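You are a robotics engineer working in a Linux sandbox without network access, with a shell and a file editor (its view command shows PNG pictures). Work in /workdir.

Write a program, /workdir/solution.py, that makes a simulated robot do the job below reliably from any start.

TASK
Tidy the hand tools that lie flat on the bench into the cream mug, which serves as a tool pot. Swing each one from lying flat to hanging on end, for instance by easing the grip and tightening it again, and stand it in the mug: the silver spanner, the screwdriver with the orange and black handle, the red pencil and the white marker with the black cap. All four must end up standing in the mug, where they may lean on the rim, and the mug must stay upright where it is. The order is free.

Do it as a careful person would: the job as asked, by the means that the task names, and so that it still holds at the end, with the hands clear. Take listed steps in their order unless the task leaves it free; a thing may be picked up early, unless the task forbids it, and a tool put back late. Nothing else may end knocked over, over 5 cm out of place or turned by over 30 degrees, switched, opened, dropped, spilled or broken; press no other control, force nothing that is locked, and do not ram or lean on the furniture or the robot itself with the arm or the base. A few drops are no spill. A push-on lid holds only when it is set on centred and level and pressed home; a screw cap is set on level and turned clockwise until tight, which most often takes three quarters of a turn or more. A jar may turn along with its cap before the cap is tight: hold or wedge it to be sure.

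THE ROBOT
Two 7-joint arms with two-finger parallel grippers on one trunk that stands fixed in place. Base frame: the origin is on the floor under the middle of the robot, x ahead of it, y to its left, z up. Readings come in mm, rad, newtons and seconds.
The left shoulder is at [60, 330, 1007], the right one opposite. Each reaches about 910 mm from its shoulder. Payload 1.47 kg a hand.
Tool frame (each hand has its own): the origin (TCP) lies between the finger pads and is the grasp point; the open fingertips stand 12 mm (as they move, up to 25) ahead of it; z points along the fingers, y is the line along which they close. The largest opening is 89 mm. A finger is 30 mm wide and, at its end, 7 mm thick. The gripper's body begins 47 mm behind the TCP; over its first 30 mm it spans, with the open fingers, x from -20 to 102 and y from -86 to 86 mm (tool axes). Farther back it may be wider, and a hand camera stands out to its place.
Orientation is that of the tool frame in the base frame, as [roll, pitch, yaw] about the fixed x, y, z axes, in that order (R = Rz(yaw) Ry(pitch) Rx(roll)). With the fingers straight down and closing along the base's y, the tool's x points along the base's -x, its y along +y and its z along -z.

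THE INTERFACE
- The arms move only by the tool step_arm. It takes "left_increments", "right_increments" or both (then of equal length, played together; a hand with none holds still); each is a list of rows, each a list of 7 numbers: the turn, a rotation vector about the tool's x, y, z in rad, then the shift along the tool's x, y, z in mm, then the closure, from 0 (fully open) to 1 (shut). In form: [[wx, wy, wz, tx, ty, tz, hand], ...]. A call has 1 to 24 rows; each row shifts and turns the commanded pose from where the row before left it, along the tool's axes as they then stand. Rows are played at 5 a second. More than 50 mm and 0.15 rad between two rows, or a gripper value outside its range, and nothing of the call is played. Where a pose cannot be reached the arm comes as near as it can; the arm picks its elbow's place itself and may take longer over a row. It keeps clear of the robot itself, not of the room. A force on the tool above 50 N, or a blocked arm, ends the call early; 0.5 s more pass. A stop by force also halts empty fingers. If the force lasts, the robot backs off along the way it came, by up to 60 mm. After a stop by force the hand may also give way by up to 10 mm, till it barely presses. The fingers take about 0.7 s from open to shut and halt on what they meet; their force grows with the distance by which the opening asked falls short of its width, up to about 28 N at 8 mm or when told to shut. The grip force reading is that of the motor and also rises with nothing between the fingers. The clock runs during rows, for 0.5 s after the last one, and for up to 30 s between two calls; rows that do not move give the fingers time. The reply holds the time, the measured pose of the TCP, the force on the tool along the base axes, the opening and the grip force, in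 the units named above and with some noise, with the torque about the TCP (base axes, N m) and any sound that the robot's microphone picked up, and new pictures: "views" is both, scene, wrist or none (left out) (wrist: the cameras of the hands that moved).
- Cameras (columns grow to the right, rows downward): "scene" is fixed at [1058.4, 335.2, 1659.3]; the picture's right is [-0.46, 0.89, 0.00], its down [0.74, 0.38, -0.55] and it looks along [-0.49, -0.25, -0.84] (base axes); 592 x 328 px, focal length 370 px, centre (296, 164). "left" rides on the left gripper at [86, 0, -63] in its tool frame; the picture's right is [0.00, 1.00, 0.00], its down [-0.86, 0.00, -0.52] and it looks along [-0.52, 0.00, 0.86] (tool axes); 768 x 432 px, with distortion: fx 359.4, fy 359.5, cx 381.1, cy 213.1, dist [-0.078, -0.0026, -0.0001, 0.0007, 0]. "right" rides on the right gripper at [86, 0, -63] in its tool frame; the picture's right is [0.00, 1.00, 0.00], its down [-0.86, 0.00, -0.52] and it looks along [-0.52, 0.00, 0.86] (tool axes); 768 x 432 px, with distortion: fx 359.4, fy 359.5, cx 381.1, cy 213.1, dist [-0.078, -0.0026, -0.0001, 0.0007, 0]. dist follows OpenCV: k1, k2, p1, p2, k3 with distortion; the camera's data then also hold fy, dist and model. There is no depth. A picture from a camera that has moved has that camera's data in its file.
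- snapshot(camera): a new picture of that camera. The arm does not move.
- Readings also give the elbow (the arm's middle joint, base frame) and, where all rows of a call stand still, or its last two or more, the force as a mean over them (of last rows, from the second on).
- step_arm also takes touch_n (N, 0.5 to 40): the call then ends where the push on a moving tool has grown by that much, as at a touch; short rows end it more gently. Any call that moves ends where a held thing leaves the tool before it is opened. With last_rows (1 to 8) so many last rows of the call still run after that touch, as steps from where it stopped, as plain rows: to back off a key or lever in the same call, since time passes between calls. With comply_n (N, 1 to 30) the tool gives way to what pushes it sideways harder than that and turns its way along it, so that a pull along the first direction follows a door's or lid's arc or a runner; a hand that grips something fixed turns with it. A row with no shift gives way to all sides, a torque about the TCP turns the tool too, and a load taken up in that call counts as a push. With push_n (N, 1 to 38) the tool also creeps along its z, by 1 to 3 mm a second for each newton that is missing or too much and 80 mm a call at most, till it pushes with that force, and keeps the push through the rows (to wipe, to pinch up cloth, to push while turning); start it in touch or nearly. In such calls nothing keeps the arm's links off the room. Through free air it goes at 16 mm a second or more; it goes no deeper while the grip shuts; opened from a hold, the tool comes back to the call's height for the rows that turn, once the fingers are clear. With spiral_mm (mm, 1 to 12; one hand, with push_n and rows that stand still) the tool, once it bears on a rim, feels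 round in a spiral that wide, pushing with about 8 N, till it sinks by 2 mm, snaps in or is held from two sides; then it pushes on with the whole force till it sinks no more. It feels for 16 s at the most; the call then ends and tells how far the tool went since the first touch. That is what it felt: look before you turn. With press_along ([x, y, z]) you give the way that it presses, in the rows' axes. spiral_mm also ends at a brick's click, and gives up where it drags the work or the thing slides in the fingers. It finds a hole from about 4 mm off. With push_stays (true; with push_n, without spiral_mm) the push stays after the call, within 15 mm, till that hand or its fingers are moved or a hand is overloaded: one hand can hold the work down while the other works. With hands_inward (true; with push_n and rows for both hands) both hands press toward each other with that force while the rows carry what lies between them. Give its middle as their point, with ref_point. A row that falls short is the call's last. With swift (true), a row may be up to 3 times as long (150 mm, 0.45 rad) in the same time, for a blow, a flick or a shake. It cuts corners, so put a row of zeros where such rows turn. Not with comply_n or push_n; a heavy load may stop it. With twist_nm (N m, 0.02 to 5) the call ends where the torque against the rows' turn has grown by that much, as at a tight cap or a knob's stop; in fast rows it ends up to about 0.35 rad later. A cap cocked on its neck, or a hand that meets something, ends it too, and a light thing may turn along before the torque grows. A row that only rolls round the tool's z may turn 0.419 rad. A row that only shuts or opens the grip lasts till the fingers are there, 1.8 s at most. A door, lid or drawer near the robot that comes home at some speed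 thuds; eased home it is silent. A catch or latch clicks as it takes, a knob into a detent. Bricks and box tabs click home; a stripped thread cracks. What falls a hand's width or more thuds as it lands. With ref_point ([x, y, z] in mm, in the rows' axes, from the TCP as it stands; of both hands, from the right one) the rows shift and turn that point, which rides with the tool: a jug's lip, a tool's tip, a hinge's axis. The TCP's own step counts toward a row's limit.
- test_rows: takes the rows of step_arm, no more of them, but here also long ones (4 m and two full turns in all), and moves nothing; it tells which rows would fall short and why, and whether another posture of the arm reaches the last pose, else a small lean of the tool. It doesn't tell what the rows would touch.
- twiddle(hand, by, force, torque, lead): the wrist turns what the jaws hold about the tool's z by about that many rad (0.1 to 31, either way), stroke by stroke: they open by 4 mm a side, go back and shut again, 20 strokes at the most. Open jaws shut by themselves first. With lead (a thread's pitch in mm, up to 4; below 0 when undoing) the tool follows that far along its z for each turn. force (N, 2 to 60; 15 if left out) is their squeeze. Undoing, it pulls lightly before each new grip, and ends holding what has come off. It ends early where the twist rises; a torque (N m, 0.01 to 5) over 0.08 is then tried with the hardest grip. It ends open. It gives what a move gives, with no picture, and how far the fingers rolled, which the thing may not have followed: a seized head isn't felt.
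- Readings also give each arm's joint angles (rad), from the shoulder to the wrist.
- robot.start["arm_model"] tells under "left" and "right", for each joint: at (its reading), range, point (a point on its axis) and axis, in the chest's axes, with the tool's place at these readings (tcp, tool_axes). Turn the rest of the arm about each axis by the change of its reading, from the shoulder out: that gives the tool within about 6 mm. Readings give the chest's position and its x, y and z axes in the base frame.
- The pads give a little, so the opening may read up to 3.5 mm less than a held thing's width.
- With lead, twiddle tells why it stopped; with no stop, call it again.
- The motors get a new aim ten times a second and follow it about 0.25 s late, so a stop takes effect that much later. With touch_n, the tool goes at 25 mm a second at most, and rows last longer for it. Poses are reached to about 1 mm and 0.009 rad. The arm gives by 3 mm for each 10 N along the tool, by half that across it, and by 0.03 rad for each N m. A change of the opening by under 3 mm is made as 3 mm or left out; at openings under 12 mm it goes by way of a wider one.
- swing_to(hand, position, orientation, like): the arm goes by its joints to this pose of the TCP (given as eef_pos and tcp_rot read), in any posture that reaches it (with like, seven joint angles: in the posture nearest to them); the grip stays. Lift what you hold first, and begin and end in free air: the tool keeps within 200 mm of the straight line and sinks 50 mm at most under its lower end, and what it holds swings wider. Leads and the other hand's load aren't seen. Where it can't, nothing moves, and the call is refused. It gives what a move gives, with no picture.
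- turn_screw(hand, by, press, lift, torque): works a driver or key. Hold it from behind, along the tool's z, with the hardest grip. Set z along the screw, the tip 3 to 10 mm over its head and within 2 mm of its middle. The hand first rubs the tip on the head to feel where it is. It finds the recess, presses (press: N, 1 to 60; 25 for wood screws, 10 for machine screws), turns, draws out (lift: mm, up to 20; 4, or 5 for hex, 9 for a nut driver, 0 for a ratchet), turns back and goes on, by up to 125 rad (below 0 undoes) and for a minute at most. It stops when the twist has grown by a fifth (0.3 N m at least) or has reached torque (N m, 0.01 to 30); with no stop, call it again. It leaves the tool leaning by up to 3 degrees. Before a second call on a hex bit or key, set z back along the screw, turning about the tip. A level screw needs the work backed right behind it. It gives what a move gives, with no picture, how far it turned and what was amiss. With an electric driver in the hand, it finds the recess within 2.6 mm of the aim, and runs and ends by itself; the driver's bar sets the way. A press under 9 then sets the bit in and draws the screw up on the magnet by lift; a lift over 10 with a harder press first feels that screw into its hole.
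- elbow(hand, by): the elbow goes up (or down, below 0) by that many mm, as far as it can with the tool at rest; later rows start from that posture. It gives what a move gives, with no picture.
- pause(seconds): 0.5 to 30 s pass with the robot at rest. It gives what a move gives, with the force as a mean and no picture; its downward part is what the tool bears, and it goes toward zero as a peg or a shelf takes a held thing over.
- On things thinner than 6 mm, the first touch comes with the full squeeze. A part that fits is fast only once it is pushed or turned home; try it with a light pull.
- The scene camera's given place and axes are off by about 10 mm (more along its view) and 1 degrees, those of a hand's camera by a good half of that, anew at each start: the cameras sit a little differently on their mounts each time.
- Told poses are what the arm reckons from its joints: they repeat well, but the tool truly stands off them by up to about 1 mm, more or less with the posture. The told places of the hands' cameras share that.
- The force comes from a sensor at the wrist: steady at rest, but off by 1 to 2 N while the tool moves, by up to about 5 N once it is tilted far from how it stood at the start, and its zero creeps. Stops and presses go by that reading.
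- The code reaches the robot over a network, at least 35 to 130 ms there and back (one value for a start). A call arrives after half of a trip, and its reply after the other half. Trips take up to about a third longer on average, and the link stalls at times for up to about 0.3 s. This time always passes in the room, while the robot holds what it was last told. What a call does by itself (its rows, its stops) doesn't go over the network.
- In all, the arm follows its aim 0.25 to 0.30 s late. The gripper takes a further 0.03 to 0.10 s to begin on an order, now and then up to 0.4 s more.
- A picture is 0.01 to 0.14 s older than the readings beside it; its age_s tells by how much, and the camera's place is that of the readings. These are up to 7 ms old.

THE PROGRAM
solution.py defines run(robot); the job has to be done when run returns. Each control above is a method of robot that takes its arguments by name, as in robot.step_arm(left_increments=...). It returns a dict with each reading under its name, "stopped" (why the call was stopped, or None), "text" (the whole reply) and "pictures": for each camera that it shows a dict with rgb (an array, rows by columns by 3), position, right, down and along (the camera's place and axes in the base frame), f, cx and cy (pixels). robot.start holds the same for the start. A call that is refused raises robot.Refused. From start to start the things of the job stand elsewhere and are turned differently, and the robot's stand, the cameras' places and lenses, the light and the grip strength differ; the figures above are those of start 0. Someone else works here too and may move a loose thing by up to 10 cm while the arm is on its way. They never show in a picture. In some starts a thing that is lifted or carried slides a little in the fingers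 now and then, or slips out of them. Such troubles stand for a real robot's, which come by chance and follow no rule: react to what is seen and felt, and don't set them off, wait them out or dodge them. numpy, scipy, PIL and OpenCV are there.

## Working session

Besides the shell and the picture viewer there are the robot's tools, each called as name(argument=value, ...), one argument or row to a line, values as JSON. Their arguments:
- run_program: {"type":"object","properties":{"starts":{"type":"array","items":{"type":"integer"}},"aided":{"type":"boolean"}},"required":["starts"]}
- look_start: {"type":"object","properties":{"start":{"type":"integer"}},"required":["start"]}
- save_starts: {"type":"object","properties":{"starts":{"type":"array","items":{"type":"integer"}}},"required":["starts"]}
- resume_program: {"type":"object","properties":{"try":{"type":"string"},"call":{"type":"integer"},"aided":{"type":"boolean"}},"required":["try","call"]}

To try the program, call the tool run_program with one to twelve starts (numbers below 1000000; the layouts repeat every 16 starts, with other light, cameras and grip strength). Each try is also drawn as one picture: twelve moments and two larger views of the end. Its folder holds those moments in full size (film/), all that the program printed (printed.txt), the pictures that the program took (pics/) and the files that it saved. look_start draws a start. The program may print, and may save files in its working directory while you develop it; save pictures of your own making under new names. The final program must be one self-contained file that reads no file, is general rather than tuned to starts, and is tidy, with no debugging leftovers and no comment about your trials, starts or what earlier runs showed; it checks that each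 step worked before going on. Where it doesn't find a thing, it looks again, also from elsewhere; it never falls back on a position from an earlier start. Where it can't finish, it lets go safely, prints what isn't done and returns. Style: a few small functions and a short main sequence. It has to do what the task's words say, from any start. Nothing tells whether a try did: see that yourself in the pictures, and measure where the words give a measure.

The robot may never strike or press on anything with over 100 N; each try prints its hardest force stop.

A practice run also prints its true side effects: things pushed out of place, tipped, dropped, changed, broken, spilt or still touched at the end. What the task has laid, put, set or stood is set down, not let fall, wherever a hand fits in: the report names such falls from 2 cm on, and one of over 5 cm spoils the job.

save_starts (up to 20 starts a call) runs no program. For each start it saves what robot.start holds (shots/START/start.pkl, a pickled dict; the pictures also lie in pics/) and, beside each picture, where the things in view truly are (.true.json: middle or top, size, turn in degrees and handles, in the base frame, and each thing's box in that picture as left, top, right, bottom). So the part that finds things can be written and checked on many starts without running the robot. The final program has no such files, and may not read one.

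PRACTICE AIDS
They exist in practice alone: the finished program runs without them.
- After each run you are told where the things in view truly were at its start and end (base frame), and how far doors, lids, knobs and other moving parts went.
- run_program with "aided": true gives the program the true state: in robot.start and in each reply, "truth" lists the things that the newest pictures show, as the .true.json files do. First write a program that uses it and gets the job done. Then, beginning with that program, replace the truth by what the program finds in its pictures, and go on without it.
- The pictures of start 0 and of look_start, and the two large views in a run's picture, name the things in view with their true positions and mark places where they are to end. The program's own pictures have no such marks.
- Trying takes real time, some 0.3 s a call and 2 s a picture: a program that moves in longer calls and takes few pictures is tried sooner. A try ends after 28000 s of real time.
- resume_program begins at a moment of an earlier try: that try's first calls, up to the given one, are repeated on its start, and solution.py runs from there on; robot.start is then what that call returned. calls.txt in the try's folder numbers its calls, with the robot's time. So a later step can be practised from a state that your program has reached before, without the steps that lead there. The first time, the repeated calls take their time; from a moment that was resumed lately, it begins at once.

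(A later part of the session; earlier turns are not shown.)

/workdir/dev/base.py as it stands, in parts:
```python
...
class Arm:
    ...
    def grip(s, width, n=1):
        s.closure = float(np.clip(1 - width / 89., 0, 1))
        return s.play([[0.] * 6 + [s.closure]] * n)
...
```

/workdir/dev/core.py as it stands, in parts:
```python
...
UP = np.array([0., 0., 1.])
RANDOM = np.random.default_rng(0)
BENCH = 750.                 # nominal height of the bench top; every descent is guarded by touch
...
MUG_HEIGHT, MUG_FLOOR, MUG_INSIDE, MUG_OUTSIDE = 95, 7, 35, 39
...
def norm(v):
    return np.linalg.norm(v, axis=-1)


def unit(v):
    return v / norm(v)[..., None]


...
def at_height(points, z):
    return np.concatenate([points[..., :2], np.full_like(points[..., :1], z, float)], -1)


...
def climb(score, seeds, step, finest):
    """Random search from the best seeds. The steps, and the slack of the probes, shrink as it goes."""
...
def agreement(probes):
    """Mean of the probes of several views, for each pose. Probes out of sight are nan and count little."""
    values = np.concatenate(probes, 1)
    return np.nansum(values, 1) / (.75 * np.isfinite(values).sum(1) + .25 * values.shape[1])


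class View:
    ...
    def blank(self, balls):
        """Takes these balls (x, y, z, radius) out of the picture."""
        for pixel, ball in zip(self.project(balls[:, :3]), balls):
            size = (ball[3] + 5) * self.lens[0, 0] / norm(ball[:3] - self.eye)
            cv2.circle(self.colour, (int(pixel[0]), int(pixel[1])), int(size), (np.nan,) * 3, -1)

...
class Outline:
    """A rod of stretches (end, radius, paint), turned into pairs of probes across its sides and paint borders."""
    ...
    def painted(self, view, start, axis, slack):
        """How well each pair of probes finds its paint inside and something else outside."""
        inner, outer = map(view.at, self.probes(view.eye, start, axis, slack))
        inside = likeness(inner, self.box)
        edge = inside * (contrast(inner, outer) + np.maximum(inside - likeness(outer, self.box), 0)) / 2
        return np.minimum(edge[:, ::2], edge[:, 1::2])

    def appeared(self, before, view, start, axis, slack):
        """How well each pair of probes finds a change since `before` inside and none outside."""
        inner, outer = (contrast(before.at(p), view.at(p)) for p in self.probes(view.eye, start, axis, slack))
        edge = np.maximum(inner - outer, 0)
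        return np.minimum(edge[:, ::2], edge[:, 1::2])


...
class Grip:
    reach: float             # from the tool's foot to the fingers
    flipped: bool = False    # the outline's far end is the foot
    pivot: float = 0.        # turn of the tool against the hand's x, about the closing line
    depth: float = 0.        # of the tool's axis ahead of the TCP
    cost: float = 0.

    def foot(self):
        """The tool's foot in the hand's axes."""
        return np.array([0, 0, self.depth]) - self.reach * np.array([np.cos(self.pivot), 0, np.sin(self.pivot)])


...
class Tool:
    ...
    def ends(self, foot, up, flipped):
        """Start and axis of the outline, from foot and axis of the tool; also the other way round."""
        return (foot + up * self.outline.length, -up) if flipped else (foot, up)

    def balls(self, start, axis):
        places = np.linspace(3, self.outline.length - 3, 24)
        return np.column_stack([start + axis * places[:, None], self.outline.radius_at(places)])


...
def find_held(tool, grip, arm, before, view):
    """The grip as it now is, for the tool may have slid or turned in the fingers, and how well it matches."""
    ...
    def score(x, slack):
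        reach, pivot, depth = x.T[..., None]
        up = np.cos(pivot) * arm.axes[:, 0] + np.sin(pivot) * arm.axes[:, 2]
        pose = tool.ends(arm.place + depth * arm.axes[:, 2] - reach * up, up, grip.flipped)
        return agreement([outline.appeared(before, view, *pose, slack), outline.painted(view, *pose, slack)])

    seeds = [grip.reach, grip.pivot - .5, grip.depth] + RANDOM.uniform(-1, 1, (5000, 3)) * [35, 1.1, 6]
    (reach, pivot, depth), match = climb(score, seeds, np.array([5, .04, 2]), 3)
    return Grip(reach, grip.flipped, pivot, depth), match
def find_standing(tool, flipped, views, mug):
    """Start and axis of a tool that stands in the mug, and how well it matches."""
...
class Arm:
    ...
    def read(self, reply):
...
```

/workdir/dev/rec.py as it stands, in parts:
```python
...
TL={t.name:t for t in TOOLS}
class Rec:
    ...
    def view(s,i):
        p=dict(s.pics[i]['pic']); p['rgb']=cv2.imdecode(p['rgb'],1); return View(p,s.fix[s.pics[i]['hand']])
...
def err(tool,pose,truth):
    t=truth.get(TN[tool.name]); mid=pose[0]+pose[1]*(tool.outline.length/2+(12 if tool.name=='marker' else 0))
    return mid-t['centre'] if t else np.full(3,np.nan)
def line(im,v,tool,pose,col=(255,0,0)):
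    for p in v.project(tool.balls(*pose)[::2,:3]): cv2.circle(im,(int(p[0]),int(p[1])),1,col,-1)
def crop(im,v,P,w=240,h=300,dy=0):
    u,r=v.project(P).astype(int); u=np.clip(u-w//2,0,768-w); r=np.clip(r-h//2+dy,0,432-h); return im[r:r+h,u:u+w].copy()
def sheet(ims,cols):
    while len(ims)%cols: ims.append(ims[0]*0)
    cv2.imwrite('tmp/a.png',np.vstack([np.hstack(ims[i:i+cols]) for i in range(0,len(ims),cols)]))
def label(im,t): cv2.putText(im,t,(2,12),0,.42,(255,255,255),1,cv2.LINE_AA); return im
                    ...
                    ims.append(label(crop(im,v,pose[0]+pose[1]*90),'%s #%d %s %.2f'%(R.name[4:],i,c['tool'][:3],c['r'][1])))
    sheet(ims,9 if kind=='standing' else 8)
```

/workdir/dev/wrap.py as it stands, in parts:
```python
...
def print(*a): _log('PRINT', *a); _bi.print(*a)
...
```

View /workdir/tmp/a.png

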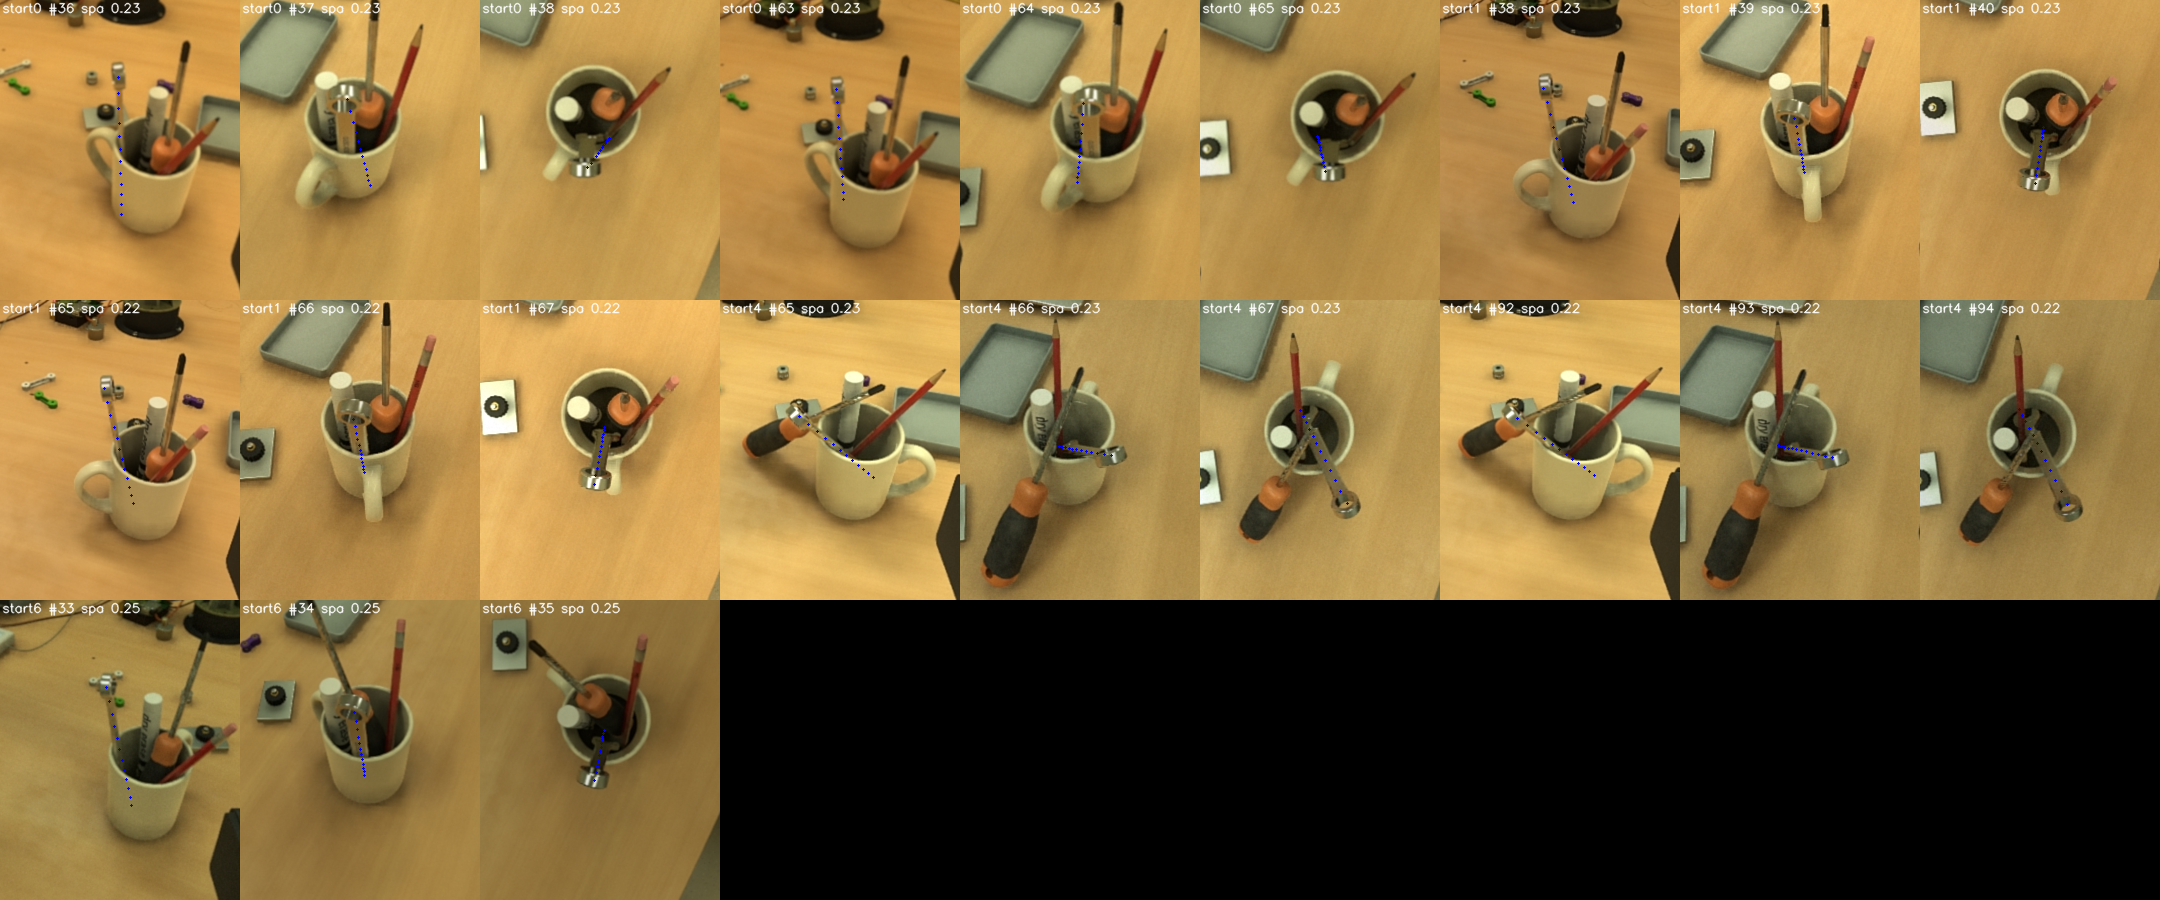

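```bash
cd /workdir; cat > tmp/x.py <<'E'
import sys; sys.path.insert(0,'dev')
from rec import *
R=Rec('runs/007_start4'); ims=[]
for c in R.calls:
    if c['kind']=='held' and c['tool'] in('screwdriver','spanner'):
        v=R.view(c['ids'][1]); im=v.picture['rgb'][...,::-1].copy(); line(im,v,TL[c['tool']],c['r'][0]); ims.append(im)
sheet(ims,2)
E
python3 tmp/x.py; sed -n '/plan_grasp right (129/,/lower/p' runs/007_start4/log.txt | cut -c1-170 | head -40
```

```text
 61  112.1 plan_grasp right (129, False) [ 541.8 -244.2  775. ] yaw -90 (0.0s)
 62  114.4       step_ r [ 401 -329 1100] w 19.6 q [-0.3 -0.9  0.1  2.5  0.4  1.1 -0.6] elb 1237 F [-0.  0. -0.]  
 63  118.5       step_ r [ 542 -245 1010] w 19.6 q [-0.9  0.1  1.1  1.9  0.2  1.2  1.6] elb 1298 F [ 0.  1. -0.]  
 64  120.9       step_ r [ 543 -245  855] w 19.6 q [-0.8  0.3  1.   2.2 -0.1  0.8  1.8] elb 1272 F [1. 0. 0.]  
 65  120.9 find_lying screwdriver [15] 0.58 mid [ 542. -215.  766.] ax [  -1. -100.    0.] err [1.3 4.1 0.5] (0.4s)
 65  120.9 plan_grasp right (129, False) [ 542. -243.  775.] yaw -90 (0.0s)
 66  122.3       step_ r [ 542 -243  820] w 19.6 q [-0.8  0.4  0.9  2.2 -0.2  0.7  1.8] elb 1261 F [-0.  1. -1.]  
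 67  125.0       step_ r [ 541 -243  785] w 19.6 q [-0.7  0.5  0.8  2.2 -0.3  0.6  1.9] elb 1247 F [0. 0. 0.]  
 68  126.8       step_ r [ 542 -244  778] w 19.6 q [-0.7  0.5  0.8  2.2 -0.3  0.6  1.9] elb 1244 F [0. 0. 0.] STOP stopped in row 6 (right hand): the force on the tool ch
 69  127.9       step_ r [ 542 -244  777] w 6.0 q [-0.7  0.5  0.8  2.2 -0.3  0.6  1.9] elb 1245 F [-0.  0. -0.]  
 69  127.9 plan_carry [array([ 542., -244.,  830.]), array([ 542., -244.,  830.]), array([ 643., -178.,  830.])] (0.0s)
 70  133.3       step_ r [ 621 -192  830] w 6.0 q [-0.4  0.9  1.   1.5 -0.9  1.4 -0.2] elb 1163 F [-0.  0. -1.]  
 71  135.5       step_ r [ 643 -178  890] w 6.0 q [-0.4  0.9  1.1  1.4 -1.   1.4 -0.9] elb 1174 F [ 0. -0. -1.]  
 72  137.1       elbow r [ 644 -177  890] w 6.0 q [ 0.2  0.6  0.2  1.5 -0.3  1.1 -1.2] elb 1229 F [ 0. -0. -1.]  
 73  140.3       step_ r [ 644 -178  996] w 6.0 q [-0.6  0.4  0.6  1.9  1.4  1.1 -2.2] elb 1251 F [-1.  0. -1.]  
 74  143.2       step_ l [507   1 990] w 88.8 q [-1.  -0.9  1.9  2.5  0.6 -0.7  0.5] elb 1181 F [-0. -0.  1.]  
 75  143.2 find_mug [16] 0.50 [700.2  24.1 750. ] err [ 2.6 -0.3] (0.1s)
 76  144.6       step_ r [ 665 -105  996] w 6.0 q [-0.5  0.5  0.6  1.8  1.4  1.  -2.2] elb 1239 F [-0. -0. -1.]  
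 77  144.6 find_mug [17] 0.43 [698.4  24.6 750. ] err [0.8 0.1] (0.1s)
 77  144.6 find_held screwdriver [16, 17] 0.27 reach 156 pivot -53 depth 20 mid [680. -52. 952.] ax [-18. -64.  75.] err [-1.3 -2.3 -1.2] (0.3s)
 77  144.6 plan_slot [ -8. -12.   0.] swerve 0.0 (0.4s)
 78  146.9       step_ r [688   4 994] w 6.0 q [-0.2  0.7  0.7  1.6  1.4  0.8 -2.2] elb 1211 F [-1. -0. -1.]  
 79  146.9 find_mug [18] 0.45 [698.5  24.9 750. ] err [0.9 0.4] (0.2s)
 79  146.9 find_held screwdriver [16, 18] 0.24 reach 166 pivot -54 depth 11 mid [702.  55. 945.] ax [-17. -65.  74.] err [-1.1 -2.7 -5. ] (0.4s)
 80  151.9       step_ r [686  -2 899] w 6.0 q [-0.3  0.9  0.6  1.6  1.5  0.8 -2.4] elb 1166 F [ 0.  0. -1.]  
 81  153.5       step_ r [686  -2 893] w 6.0 q [-0.3  0.9  0.6  1.6  1.5  0.8 -2.4] elb 1165 F [-1.  1. -1.] STOP stopped in row 5 (right hand): the force on the tool cha
 81  153.5 lower True foot [-1.3 -0.4  5.6] (6.6s)
```

View /workdir/tmp/a.png

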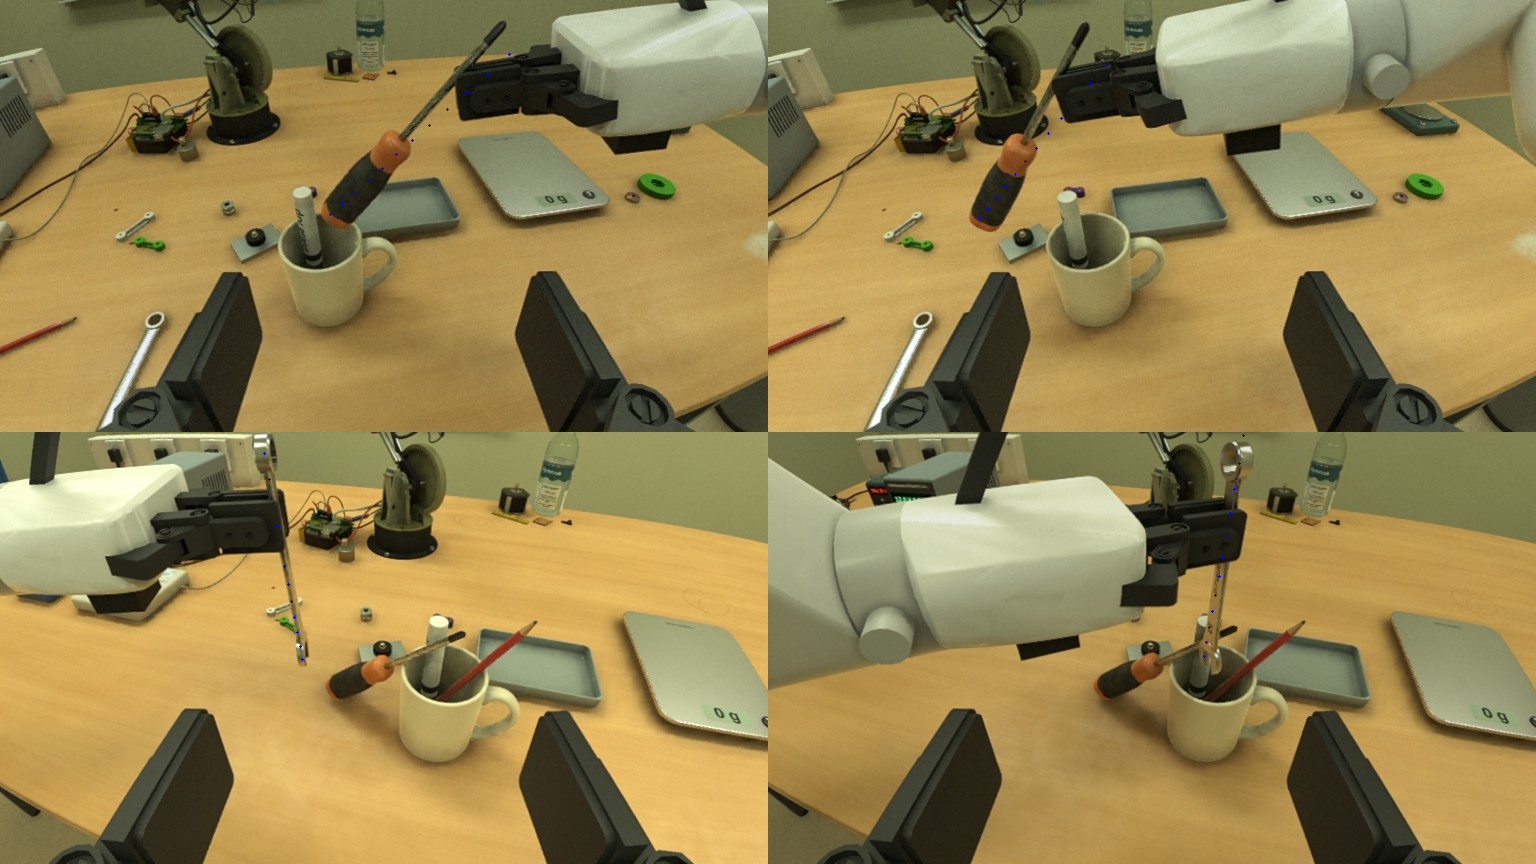

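```bash
cd /workdir; cp dev/core.py dev/core_v1.py; python3 - <<'E'
import re
s=open('dev/core.py').read()
s=s.replace('''    depth: float = 0.        # of the tool's axis ahead of the TCP
    cost: float = 0.

    def foot(self):
        """The tool's foot in the hand's axes."""
        return np.array([0, 0, self.depth]) - self.reach * np.array([np.cos(self.pivot), 0, np.sin(self.pivot)])
''','''    depth: float = 0.        # from the TCP to the tool's axis
    cost: float = 0.

    def pose(self, place, axes):
        """Foot and axis of the tool, for this pose of the hand."""
        (x, _, z), cos, sin = axes.T, np.cos(self.pivot), np.sin(self.pivot)
        up = cos * x + sin * z
        return place + self.depth * (cos * z - sin * x) - self.reach * up, up
''')
s=s.replace('''        reach, pivot, depth = x.T[..., None]
        up = np.cos(pivot) * arm.axes[:, 0] + np.sin(pivot) * arm.axes[:, 2]
        pose = tool.ends(arm.place + depth * arm.axes[:, 2] - reach * up, up, grip.flipped)
        return agreement([outline.appeared(before, view, *pose, slack), outline.painted(view, *pose, slack)])

    seeds = [grip.reach, grip.pivot - .5, grip.depth] + RANDOM.uniform(-1, 1, (5000, 3)) * [35, 1.1, 6]
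''','''        reach, pivot, depth = x.T[..., None]
        pose = tool.ends(*Grip(reach, grip.flipped, pivot, depth).pose(arm.place, arm.axes), grip.flipped)
        return agreement([outline.appeared(before, view, *pose, slack), outline.painted(view, *pose, slack)])

    seeds = RANDOM.uniform([60, -1.7, 0], [outline.length + 15, .7, 30], (16000, 3))
''')
open('dev/core.py','w').write(s)
E
cat > dev/t2.py <<'E'
import sys; sys.path.insert(0,'dev')
from rec import *
class A: pass
from multiprocessing import Pool
def job(run):
    R=Rec(run); out=[]
    for c in R.calls:
        if c['kind']=='held':
            a=A(); a.place,a.axes=c['place'],c['axes']; t=TL[c['tool']]; g=Grip(*c['grip'])
            b,v=R.view(c['ids'][0]),R.view(c['ids'][1]); t0=time.time()
            s,m=find_held(t,g,a,b,v); pose=t.ends(*s.pose(a.place,a.axes),s.flipped); dt=time.time()-t0
            s2,m2=find_held(t,g,a,b,b)
            out.append('%s #%d %-11s %.2f (old %.2f, empty %.2f) reach %3.0f pivot %3.0f depth %2.0f err(hand) %s %.1fs'%(R.name,c['ids'][1],t.name,m,c['r'][1],m2,s.reach,np.degrees(s.pivot),s.depth,err(t,pose,c['truth'])@a.axes,dt))
    return '\n'.join(out)
if __name__=='__main__':
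    runs=[r for p in sys.argv[1].split(',') for r in sorted(glob.glob('runs/'+p+'*'))]
    print('\n'.join(Pool(4).map(job,runs)))
E
nproc; python3 dev/t2.py 007
```

```text
2
007_start0 #10 marker      0.48 (old 0.48, empty 0.12) reach 121 pivot  -1 depth 16 err(hand) [ 0.8  1.  -0. ] 1.1s
007_start0 #11 marker      0.44 (old 0.44, empty 0.13) reach 120 pivot   0 depth 16 err(hand) [ 2.6  0.8 -0.3] 1.1s
007_start0 #19 screwdriver 0.45 (old 0.45, empty 0.08) reach 133 pivot  -8 depth 18 err(hand) [-2.2  0.2  4. ] 2.4s
007_start0 #20 screwdriver 0.38 (old 0.39, empty 0.11) reach 133 pivot  -8 depth 19 err(hand) [-1.4 -0.   4.1] 1.5s
007_start0 #26 pencil      0.60 (old 0.60, empty 0.07) reach 148 pivot  -1 depth 23 err(hand) [1.  0.1 0.5] 0.9s
007_start0 #27 pencil      0.57 (old 0.57, empty 0.07) reach 147 pivot  -1 depth 23 err(hand) [ 2.9 -0.7  1.5] 0.6s
007_start0 #33 spanner     0.37 (old 0.37, empty 0.18) reach 121 pivot  -1 depth 21 err(hand) [-0.6 -1.8 -1.7] 0.8s
007_start0 #34 spanner     0.30 (old 0.31, empty 0.17) reach 124 pivot  -3 depth 22 err(hand) [-3.  -1.5  1.1] 0.4s
007_start0 #35 spanner     0.36 (old 0.36, empty 0.16) reach 125 pivot  -3 depth 21 err(hand) [-3.9 -1.   1. ] 0.3s
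007_start1 #10 marker      0.48 (old 0.48, empty 0.11) reach 117 pivot   3 depth 18 err(hand) [ 3.7 -0.4  0.2] 1.1s
007_start1 #11 marker      0.47 (old 0.47, empty 0.09) reach 120 pivot   0 depth 15 err(hand) [ 0.2 -0.8 -1. ] 1.1s
007_start1 #17 screwdriver 0.44 (old 0.44, empty 0.08) reach 129 pivot  -8 depth 16 err(hand) [0.3 0.7 2.3] 2.5s
007_start1 #18 screwdriver 0.43 (old 0.43, empty 0.11) reach 132 pivot  -9 depth 15 err(hand) [-3.5 -0.4  3.1] 1.3s
007_start1 #29 pencil      0.66 (old 0.66, empty 0.14) reach 145 pivot   0 depth 21 err(hand) [-1.8 -0.4 -0.5] 1.0s
007_start1 #30 pencil      0.63 (old 0.63, empty 0.09) reach 146 pivot   0 depth 21 err(hand) [-2.6  0.1  0.5] 0.8s
007_start1 #36 spanner     0.39 (old 0.39, empty 0.18) reach 125 pivot   0 depth 21 err(hand) [-1.1 -1.1 -0.8] 0.5s
007_start1 #37 spanner     0.38 (old 0.38, empty 0.15) reach 125 pivot   1 depth 23 err(hand) [-1.5 -0.9  0.5] 0.4s
007_start4 #10 marker      0.48 (old 0.48, empty 0.13) reach 116 pivot   2 depth 19 err(hand) [3.  0.6 1.9] 0.9s
007_start4 #11 marker      0.48 (old 0.48, empty 0.14) reach 117 pivot   2 depth 19 err(hand) [2.2 0.3 1. ] 1.0s
007_start4 #17 screwdriver 0.55 (old 0.27, empty 0.11) reach 171 pivot -46 depth 28 err(hand) [ 2.7 -0.7  3.9] 0.7s
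007_start4 #18 screwdriver 0.51 (old 0.24, empty 0.09) reach 176 pivot -46 depth 27 err(hand) [-0.1 -0.4  7.6] 0.7s
007_start4 #51 pencil      0.62 (old 0.62, empty 0.08) reach 147 pivot   1 depth 22 err(hand) [1.1 0.3 0.8] 0.5s
007_start4 #52 pencil      0.56 (old 0.56, empty 0.07) reach 144 pivot   3 depth 25 err(hand) [3.  0.9 1.3] 0.6s
007_start4 #63 spanner     0.39 (old 0.39, empty 0.15) reach 126 pivot  -1 depth 19 err(hand) [-1.7 -0.8 -1.2] 0.8s
007_start4 #64 spanner     0.24 (old 0.24, empty 0.18) reach 110 pivot   1 depth 21 err(hand) [12.1 -0.7 -0.7] 0.7s
007_start6 #10 marker      0.50 (old 0.50, empty 0.11) reach 115 pivot  -1 depth 15 err(hand) [-0.5  0.9 -0.7] 0.9s
007_start6 #11 marker      0.43 (old 0.43, empty 0.08) reach 114 pivot  -1 depth 14 err(hand) [-0.2  0.3 -2. ] 1.0s
007_start6 #17 screwdriver 0.46 (old 0.46, empty 0.10) reach 127 pivot  -8 depth 18 err(hand) [-3.5  0.2  4.5] 2.5s
007_start6 #18 screwdriver 0.41 (old 0.40, empty 0.10) reach 127 pivot  -8 depth 17 err(hand) [-3.3  0.   4.5] 1.4s
007_start6 #24 pencil      0.68 (old 0.68, empty 0.14) reach 146 pivot  -2 depth 16 err(hand) [-2.1 -0.2 -3.5] 0.8s
007_start6 #25 pencil      0.60 (old 0.60, empty 0.07) reach 145 pivot   0 depth 21 err(hand) [-2.   0.6 -0.1] 0.5s
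007_start6 #31 spanner     0.34 (old 0.34, empty 0.21) reach 128 pivot   1 depth 20 err(hand) [-5.3 -0.1 -2.3] 0.6s
007_start6 #32 spanner     0.37 (old 0.37, empty 0.16) reach 125 pivot  -1 depth 21 err(hand) [-0.7 -0.6 -0.3] 0.6s
```

```bash
cd /workdir; cat > dev/t3.py <<'E'
import sys; sys.path.insert(0,'dev')
from rec import *
import dataclasses
from multiprocessing import Pool
SP=TL['spanner']
VAR={'rod':Outline(8,(176,3.5,'mirror')),
 'ring7':Outline(8,(154,3.5,'mirror'),(176,7,'steel')),
 'ring6':Outline(8,(154,3.5,'mirror'),(162,6,'steel'),(169,6.5,'steel'),(176,6,'steel')),
 'ring8':Outline(8,(154,4,'mirror'),(162,7,'steel'),(169,8,'steel'),(176,7,'steel')),
 'ring8n':Outline(8,(154,4,None),(162,7,'steel'),(169,8,'steel'),(176,7,'steel')),
}
def job(run):
    R=Rec(run); out=[]; groups={}
    for c in R.calls:
        if c['kind']=='standing': groups.setdefault(tuple(c['ids']),[]).append(c)
    for ids,cs in groups.items():
        V=[R.view(i) for i in ids]; has=False
        for c in cs:
            if c['tool']=='spanner': has=True
            elif c['r'][1]>.24:
                for v in V: v.blank(TL[c['tool']].balls(*c['r'][0]))
        s='%s %s %-5s'%(R.name,ids[0],has)
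        for k,o in VAR.items():
            t=dataclasses.replace(SP,upright=o); pose,m=find_standing(t,False,V,cs[0]['mug'])
            s+='  %s %.2f (%2.0f)'%(k,m,min(99,norm(err(t,pose,cs[-1]['truth']))) if has else 0)
        out.append(s)
    return '\n'.join(out)
if __name__=='__main__':
    runs=[r for p in sys.argv[1].split(',') for r in sorted(glob.glob('runs/'+p+'*'))]
    print('\n'.join(Pool(2).map(job,runs)))
E
python3 dev/t3.py 007
```

```text
007_start0 12 False  rod 0.20 ( 0)  ring7 0.20 ( 0)  ring6 0.21 ( 0)  ring8 0.20 ( 0)  ring8n 0.36 ( 0)
007_start0 21 False  rod 0.23 ( 0)  ring7 0.20 ( 0)  ring6 0.22 ( 0)  ring8 0.20 ( 0)  ring8n 0.36 ( 0)
007_start0 28 False  rod 0.22 ( 0)  ring7 0.23 ( 0)  ring6 0.23 ( 0)  ring8 0.24 ( 0)  ring8n 0.39 ( 0)
007_start0 36 True   rod 0.24 (11)  ring7 0.32 ( 2)  ring6 0.35 ( 2)  ring8 0.32 ( 2)  ring8n 0.63 ( 5)
007_start0 63 True   rod 0.23 (10)  ring7 0.33 ( 2)  ring6 0.36 ( 3)  ring8 0.32 ( 3)  ring8n 0.57 ( 9)
007_start1 12 False  rod 0.20 ( 0)  ring7 0.21 ( 0)  ring6 0.24 ( 0)  ring8 0.22 ( 0)  ring8n 0.43 ( 0)
007_start1 19 False  rod 0.22 ( 0)  ring7 0.39 ( 0)  ring6 0.37 ( 0)  ring8 0.23 ( 0)  ring8n 0.50 ( 0)
007_start1 31 False  rod 0.22 ( 0)  ring7 0.22 ( 0)  ring6 0.25 ( 0)  ring8 0.23 ( 0)  ring8n 0.43 ( 0)
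007_start1 38 True   rod 0.23 ( 3)  ring7 0.31 ( 1)  ring6 0.33 ( 2)  ring8 0.33 ( 2)  ring8n 0.63 ( 3)
007_start1 65 True   rod 0.22 ( 2)  ring7 0.32 ( 2)  ring6 0.34 ( 1)  ring8 0.32 ( 1)  ring8n 0.62 ( 4)
007_start4 12 False  rod 0.18 ( 0)  ring7 0.22 ( 0)  ring6 0.23 ( 0)  ring8 0.22 ( 0)  ring8n 0.48 ( 0)
007_start4 19 False  rod 0.20 ( 0)  ring7 0.22 ( 0)  ring6 0.22 ( 0)  ring8 0.22 ( 0)  ring8n 0.48 ( 0)
007_start4 46 False  rod 0.22 ( 0)  ring7 0.21 ( 0)  ring6 0.22 ( 0)  ring8 0.21 ( 0)  ring8n 0.37 ( 0)
007_start4 53 False  rod 0.21 ( 0)  ring7 0.20 ( 0)  ring6 0.23 ( 0)  ring8 0.20 ( 0)  ring8n 0.35 ( 0)
007_start4 65 True   rod 0.23 ( 1)  ring7 0.30 ( 4)  ring6 0.32 ( 3)  ring8 0.29 ( 1)  ring8n 0.51 ( 9)
007_start4 92 True   rod 0.23 ( 5)  ring7 0.30 ( 9)  ring6 0.33 (11)  ring8 0.28 ( 1)  ring8n 0.52 (13)
007_start6 12 False  rod 0.21 ( 0)  ring7 0.24 ( 0)  ring6 0.25 ( 0)  ring8 0.23 ( 0)  ring8n 0.37 ( 0)
007_start6 19 False  rod 0.23 ( 0)  ring7 0.24 ( 0)  ring6 0.24 ( 0)  ring8 0.23 ( 0)  ring8n 0.41 ( 0)
007_start6 26 False  rod 0.23 ( 0)  ring7 0.26 ( 0)  ring6 0.25 ( 0)  ring8 0.24 ( 0)  ring8n 0.41 ( 0)
007_start6 33 True   rod 0.25 ( 6)  ring7 0.37 ( 2)  ring6 0.39 ( 2)  ring8 0.38 ( 2)  ring8n 0.69 ( 2)
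```

```bash
cd /workdir; cat > tmp/x.py <<'E'
import sys; sys.path.insert(0,'dev')
from rec import *
import dataclasses
t=dataclasses.replace(TL['spanner'],upright=Outline(8,(154,4,'mirror'),(162,7,'steel'),(169,7.5,'steel'),(176,7,'steel')))
ims=[]
for run,i0 in [('007_start0',28),('007_start1',19),('007_start1',31),('007_start6',19),('007_start6',26),('007_start4',19),('007_start0',36),('007_start4',65),('007_start1',38)]:
    R=Rec('runs/'+run); cs=[c for c in R.calls if c['kind']=='standing' and c['ids'][0]==i0]; V=[R.view(i) for i in cs[0]['ids']]
    for c in cs:
        if c['tool']!='spanner' and c['r'][1]>.24:
            for v in V: v.blank(TL[c['tool']].balls(*c['r'][0]))
    pose,m=find_standing(t,False,V,cs[0]['mug'])
    for v in V:
        im=v.picture['rgb'][...,::-1].copy(); im[np.isnan(v.colour[...,0])]//=2; line(im,v,t,pose)
        p=t.upright.painted(v,pose[0][None],pose[1][None],3.5)[0]
        print(run,i0,'%.2f'%m,np.nan_to_num(p*10,nan=-1).round().astype(int))
        ims.append(label(crop(im,v,cs[0]['mug']+UP*110),'%s %.2f'%(run[4:],m)))
print(t.upright.place[::2,0])
sheet(ims,9)
E
python3 tmp/x.py
```

```text
007_start0 28 0.24 [-1 -1  0 -1 -1 -1  4  1  1  2  2  0  0 -1  0  0  0  0  0  0]
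007_start0 28 0.24 [-1 -1 -1 -1 -1 -1 -1 -1 -1 -1 -1 -1 -1 -1 -1 -1 -1 -1 -1 -1]
007_start0 28 0.24 [-1 -1 -1  0  0  2  3  3  4  4  3  3  3 -1  4  6  8  9  6  8]
007_start1 19 0.23 [1 0 0 0 0 0 3 4 2 1 4 0 0 2 6 0 0 6 0 0]
007_start1 19 0.23 [-1 -1 -1 -1 -1 -1 -1 -1 -1 -1 -1 -1 -1 -1 -1 -1 -1 -1 -1 -1]
007_start1 19 0.23 [2 2 2 2 2 3 3 4 4 4 2 2 2 1 3 5 6 6 1 9]
007_start1 31 0.23 [-1 -1 -1 -1 -1  5  2  1  1  4  3  0  0 -1  0  0  0  0  4  9]
007_start1 31 0.23 [ 0 -1 -1 -1 -1 -1 -1 -1 -1 -1 -1 -1 -1  1 -1 -1 -1 -1 -1 -1]
007_start1 31 0.23 [-1  0  0  0  0  3  3  4  4  2  4  3  2 -1  1  2  1  9  9  1]
007_start6 19 0.24 [-1 -1 -1 -1 -1 -1 -1 -1 -1  0  0 -1 -1 -1  0 -1  0 -1 -1  0]
007_start6 19 0.24 [ 0  0  0  0 -1 -1 -1 -1 -1 -1 -1 -1 -1  1  0 -1  0 -1  0  0]
007_start6 19 0.24 [0 0 3 3 4 4 5 5 5 4 3 2 3 0 4 6 8 6 5 7]
007_start6 26 0.24 [ 0  0  0  1  1  4  2  3  2  3  0  0  3  1 10  0  0  0  0  0]
007_start6 26 0.24 [ 0  0  0  0 -1 -1 -1 -1 -1 -1 -1 -1 -1  2 -1 -1 -1 -1 -1  8]
007_start6 26 0.24 [ 0  0  0  0  4  5  5  5  5  4  3  3  4  0  3 -1  3 -1 -1  9]
007_start4 19 0.22 [-1 -1 -1 -1 -1 -1 -1 -1  1  1  1  1  2 -1  4  1  9  1  3 10]
007_start4 19 0.22 [-1 -1 -1 -1 -1 -1 -1 -1 -1  1  0  0  0 -1  0  1  0  2  9  9]
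007_start4 19 0.22 [-1 -1 -1 -1 -1  1  1  1  1  1  0  2  0 -1  4  9  8  0  0  0]
007_start0 36 0.33 [ 0  0  0  1  2  4  2  2  3  3  2  2  3  0  2  5  0  7  8 10]
007_start0 36 0.33 [ 1  2  1 -1 -1 -1 -1 -1 -1 -1 -1 -1 -1  3 -1 -1 -1 -1 -1 -1]
007_start0 36 0.33 [ 2  2  2  2  2  2  1  2  1  1  2  3  4  2  4  9  4  9 10  9]
007_start4 65 0.29 [ 0  0  0 -1 -1 -1 -1 -1 -1  1  1  2  2  0  2  2  6  0  7  4]
007_start4 65 0.29 [-1 -1 -1  3  2  2  3  3  3  3  2  2  3 -1  3  4  8  8  9  9]
007_start4 65 0.29 [-1 -1 -1 -1 -1  3  3  3  1  2  2  2  2 -1  3  0  4  0  5  7]
007_start1 38 0.33 [-1 -1 -1  1  1  2  3  2  2  2  3  2  1 -1  3  0  0  4  8 10]
007_start1 38 0.33 [ 1  1  1 -1 -1 -1 -1 -1 -1 -1 -1 -1 -1  0 -1 -1 -1 -1 -1 -1]
007_start1 38 0.33 [2 1 1 1 0 0 1 1 1 3 2 4 4 1 4 8 7 9 9 9]
[  5.9  17.8  29.6  41.5  53.3  65.2  77.   88.8 100.7 112.5 124.4 136.2 148.1   0.  154.  158.  154.  165.5 172.5 176. ]
```

View /workdir/tmp/a.png

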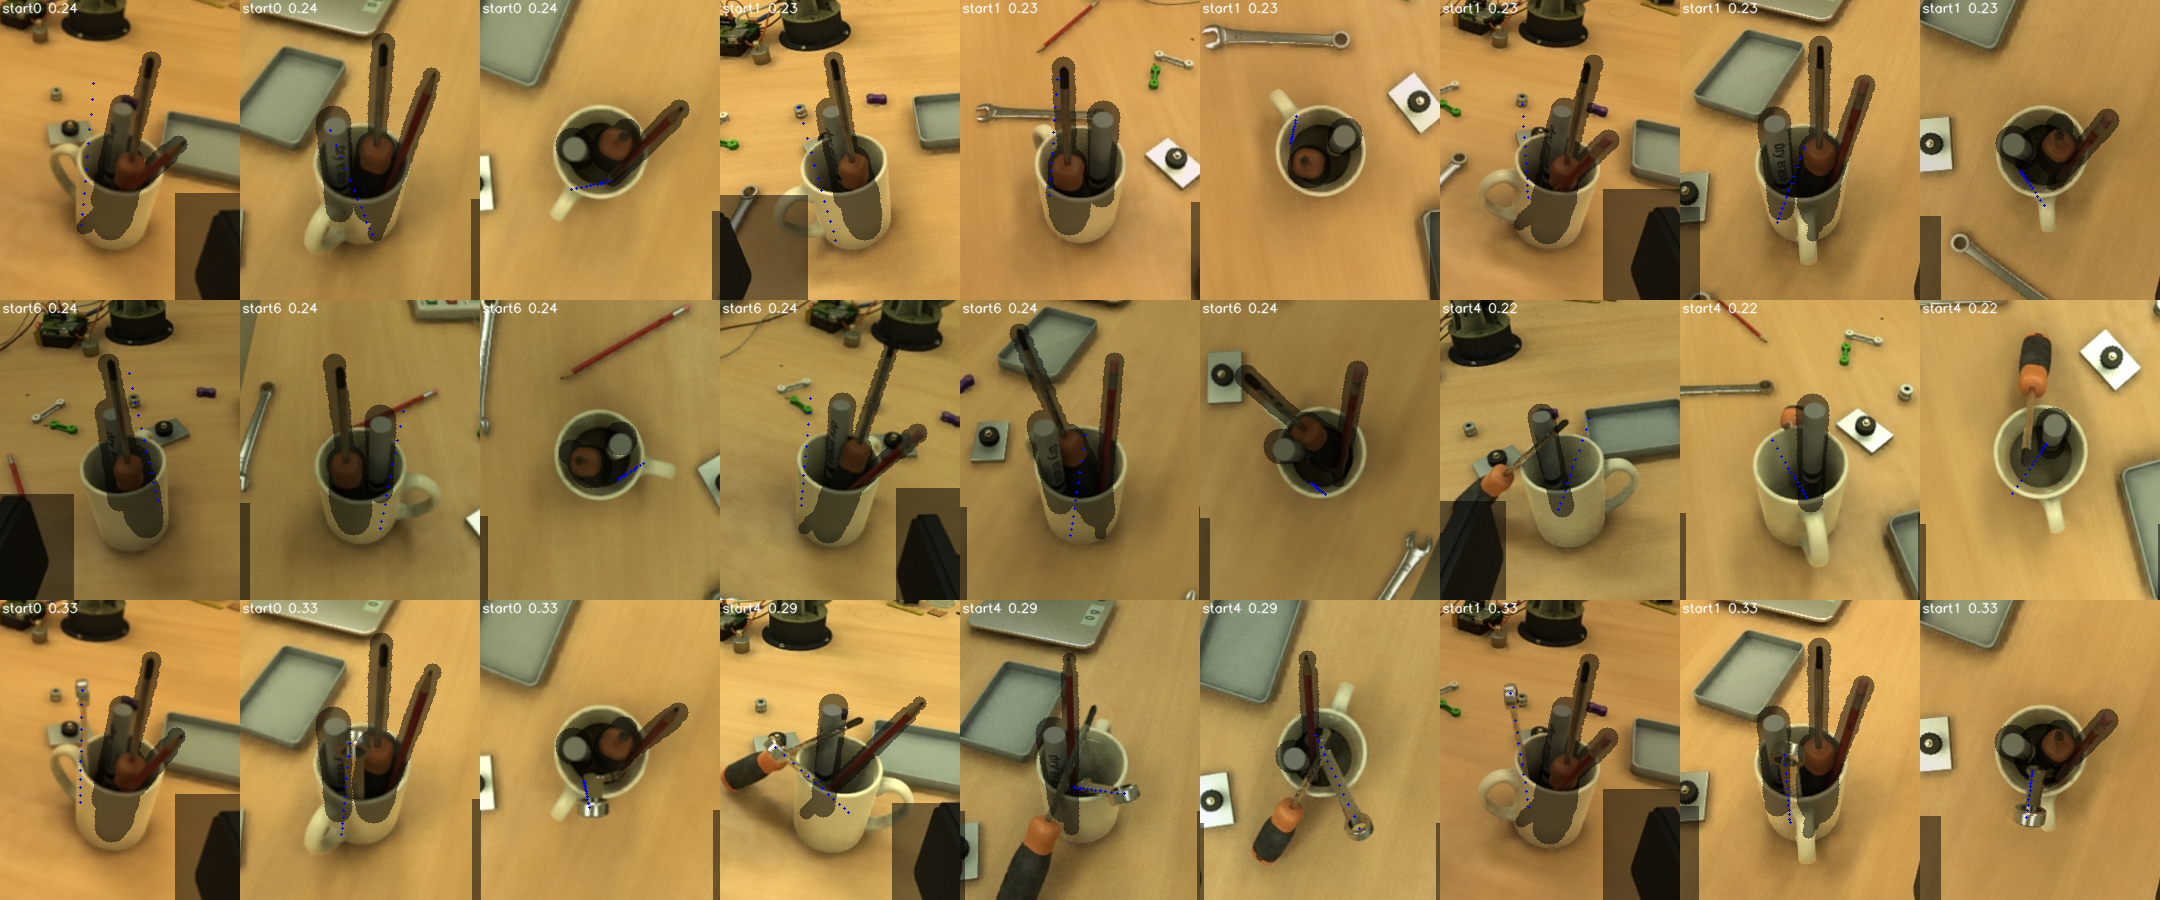

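```bash
cd /workdir; cat > dev/t3.py <<'E'
import sys; sys.path.insert(0,'dev')
from rec import *
import dataclasses
from multiprocessing import Pool
SP=TL['spanner']
O=Outline(8,(154,4,'mirror'),(162,7,'steel'),(169,7.5,'steel'),(176,7,'steel'))
def fs(tool, flipped, views, mug, before=None, mode=0):
    outline, rim = tool.upright or tool.outline, BENCH + MUG_HEIGHT
    def pose(x):
        foot = mug + at_height(x[..., :2], MUG_FLOOR)
        return tool.ends(foot, unit(mug + at_height(x[..., 2:], MUG_HEIGHT) - foot), flipped)
    def score(x, slack):
        start, axis = pose(x)
        points, probes = start[:, None] + axis[:, None] * outline.place[::2], []
        for view in views:
            crossing = points + (view.eye - points) * (rim - points[..., 2:]) / (view.eye[2] - points[..., 2:])
            off=norm((crossing - mug)[..., :2])
            walled = (points[..., 2] < rim) & (off > MUG_INSIDE - 3)
            hidden = walled | (points[..., 2] < rim - 35)
            if mode&1: hidden|=abs(off-37)<4
            probes.append(np.where(hidden, np.nan, outline.painted(view, start, axis, slack)))
            if mode&2 and view is views[0]: probes.append(np.where(hidden, np.nan, outline.appeared(before,view, start, axis, slack)))
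        a=agreement(probes)
        if mode&4: a=np.sort([agreement([p]) for p in probes],0)[-2]
        return a * (norm(x.reshape(-1, 2, 2)).max(1) < MUG_INSIDE + 5 - outline.thickness / 2)
    seeds = RANDOM.uniform(-MUG_INSIDE, MUG_INSIDE, (12000, 2, 2))
    best, match = climb(score, seeds[norm(seeds).max(1) < MUG_INSIDE].reshape(-1, 4), np.array([5, 5, 3, 3]), 3.5)
    return pose(best), match
def job(run):
    R=Rec(run); out=[]; groups={}; bef={}
    for c in R.calls:
        if c['kind']=='held': b=c['ids'][0]
        if c['kind']=='standing': groups.setdefault(tuple(c['ids']),[]).append(c); bef[tuple(c['ids'])]=b
    for ids,cs in groups.items():
        if ids[0]-bef[ids]>6: continue
        V=[R.view(i) for i in ids]; has=False
        for c in cs:
            if c['tool']=='spanner': has=True
            elif c['r'][1]>.24:
                for v in V: v.blank(TL[c['tool']].balls(*c['r'][0]))
        s='%s %s %-5s'%(R.name,ids[0],has)
        for k in (0,1,2,3,4,5):
            t=dataclasses.replace(SP,upright=O); pose,m=fs(t,False,V,cs[0]['mug'],R.view(bef[ids]),k)
            s+='  %s: %.2f (%2.0f)'%(k,m,min(99,norm(err(t,pose,cs[-1]['truth']))) if has else 0)
        out.append(s)
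    return '\n'.join(out)
if __name__=='__main__':
    runs=[r for p in sys.argv[1].split(',') for r in sorted(glob.glob('runs/'+p+'*'))]
    print('\n'.join(Pool(2).map(job,runs)))
E
python3 dev/t3.py 007
```

```text
007_start0 12 False  0: 0.21 ( 0)  1: 0.17 ( 0)  2: 0.15 ( 0)  3: 0.13 ( 0)  4: 0.21 ( 0)  5: 0.18 ( 0)
007_start0 21 False  0: 0.20 ( 0)  1: 0.19 ( 0)  2: 0.17 ( 0)  3: 0.16 ( 0)  4: 0.21 ( 0)  5: 0.15 ( 0)
007_start0 28 False  0: 0.24 ( 0)  1: 0.20 ( 0)  2: 0.17 ( 0)  3: 0.14 ( 0)  4: 0.23 ( 0)  5: 0.20 ( 0)
007_start0 36 True   0: 0.34 ( 2)  1: 0.34 ( 7)  2: 0.36 ( 3)  3: 0.36 ( 6)  4: 0.37 ( 8)  5: 0.38 ( 8)
007_start1 12 False  0: 0.22 ( 0)  1: 0.18 ( 0)  2: 0.19 ( 0)  3: 0.17 ( 0)  4: 0.25 ( 0)  5: 0.20 ( 0)
007_start1 19 False  0: 0.23 ( 0)  1: 0.37 ( 0)  2: 0.18 ( 0)  3: 0.15 ( 0)  4: 0.25 ( 0)  5: 0.22 ( 0)
007_start1 31 False  0: 0.23 ( 0)  1: 0.22 ( 0)  2: 0.18 ( 0)  3: 0.17 ( 0)  4: 0.27 ( 0)  5: 0.23 ( 0)
007_start1 38 True   0: 0.33 ( 1)  1: 0.32 ( 2)  2: 0.35 ( 1)  3: 0.35 ( 1)  4: 0.34 (10)  5: 0.35 ( 4)
007_start4 12 False  0: 0.22 ( 0)  1: 0.22 ( 0)  2: 0.16 ( 0)  3: 0.16 ( 0)  4: 0.20 ( 0)  5: 0.17 ( 0)
007_start4 19 False  0: 0.22 ( 0)  1: 0.21 ( 0)  2: 0.17 ( 0)  3: 0.15 ( 0)  4: 0.22 ( 0)  5: 0.19 ( 0)
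007_start4 53 False  0: 0.21 ( 0)  1: 0.19 ( 0)  2: 0.17 ( 0)  3: 0.15 ( 0)  4: 0.26 ( 0)  5: 0.18 ( 0)
007_start4 65 True   0: 0.29 ( 2)  1: 0.30 ( 2)  2: 0.30 ( 1)  3: 0.30 ( 1)  4: 0.32 ( 3)  5: 0.33 ( 3)
007_start6 12 False  0: 0.24 ( 0)  1: 0.22 ( 0)  2: 0.19 ( 0)  3: 0.17 ( 0)  4: 0.22 ( 0)  5: 0.24 ( 0)
007_start6 19 False  0: 0.24 ( 0)  1: 0.21 ( 0)  2: 0.19 ( 0)  3: 0.15 ( 0)  4: 0.23 ( 0)  5: 0.16 ( 0)
007_start6 26 False  0: 0.24 ( 0)  1: 0.19 ( 0)  2: 0.21 ( 0)  3: 0.16 ( 0)  4: 0.18 ( 0)  5: 0.16 ( 0)
007_start6 33 True   0: 0.38 ( 1)  1: 0.38 ( 2)  2: 0.39 ( 1)  3: 0.38 ( 2)  4: 0.40 ( 3)  5: 0.40 ( 1)
```

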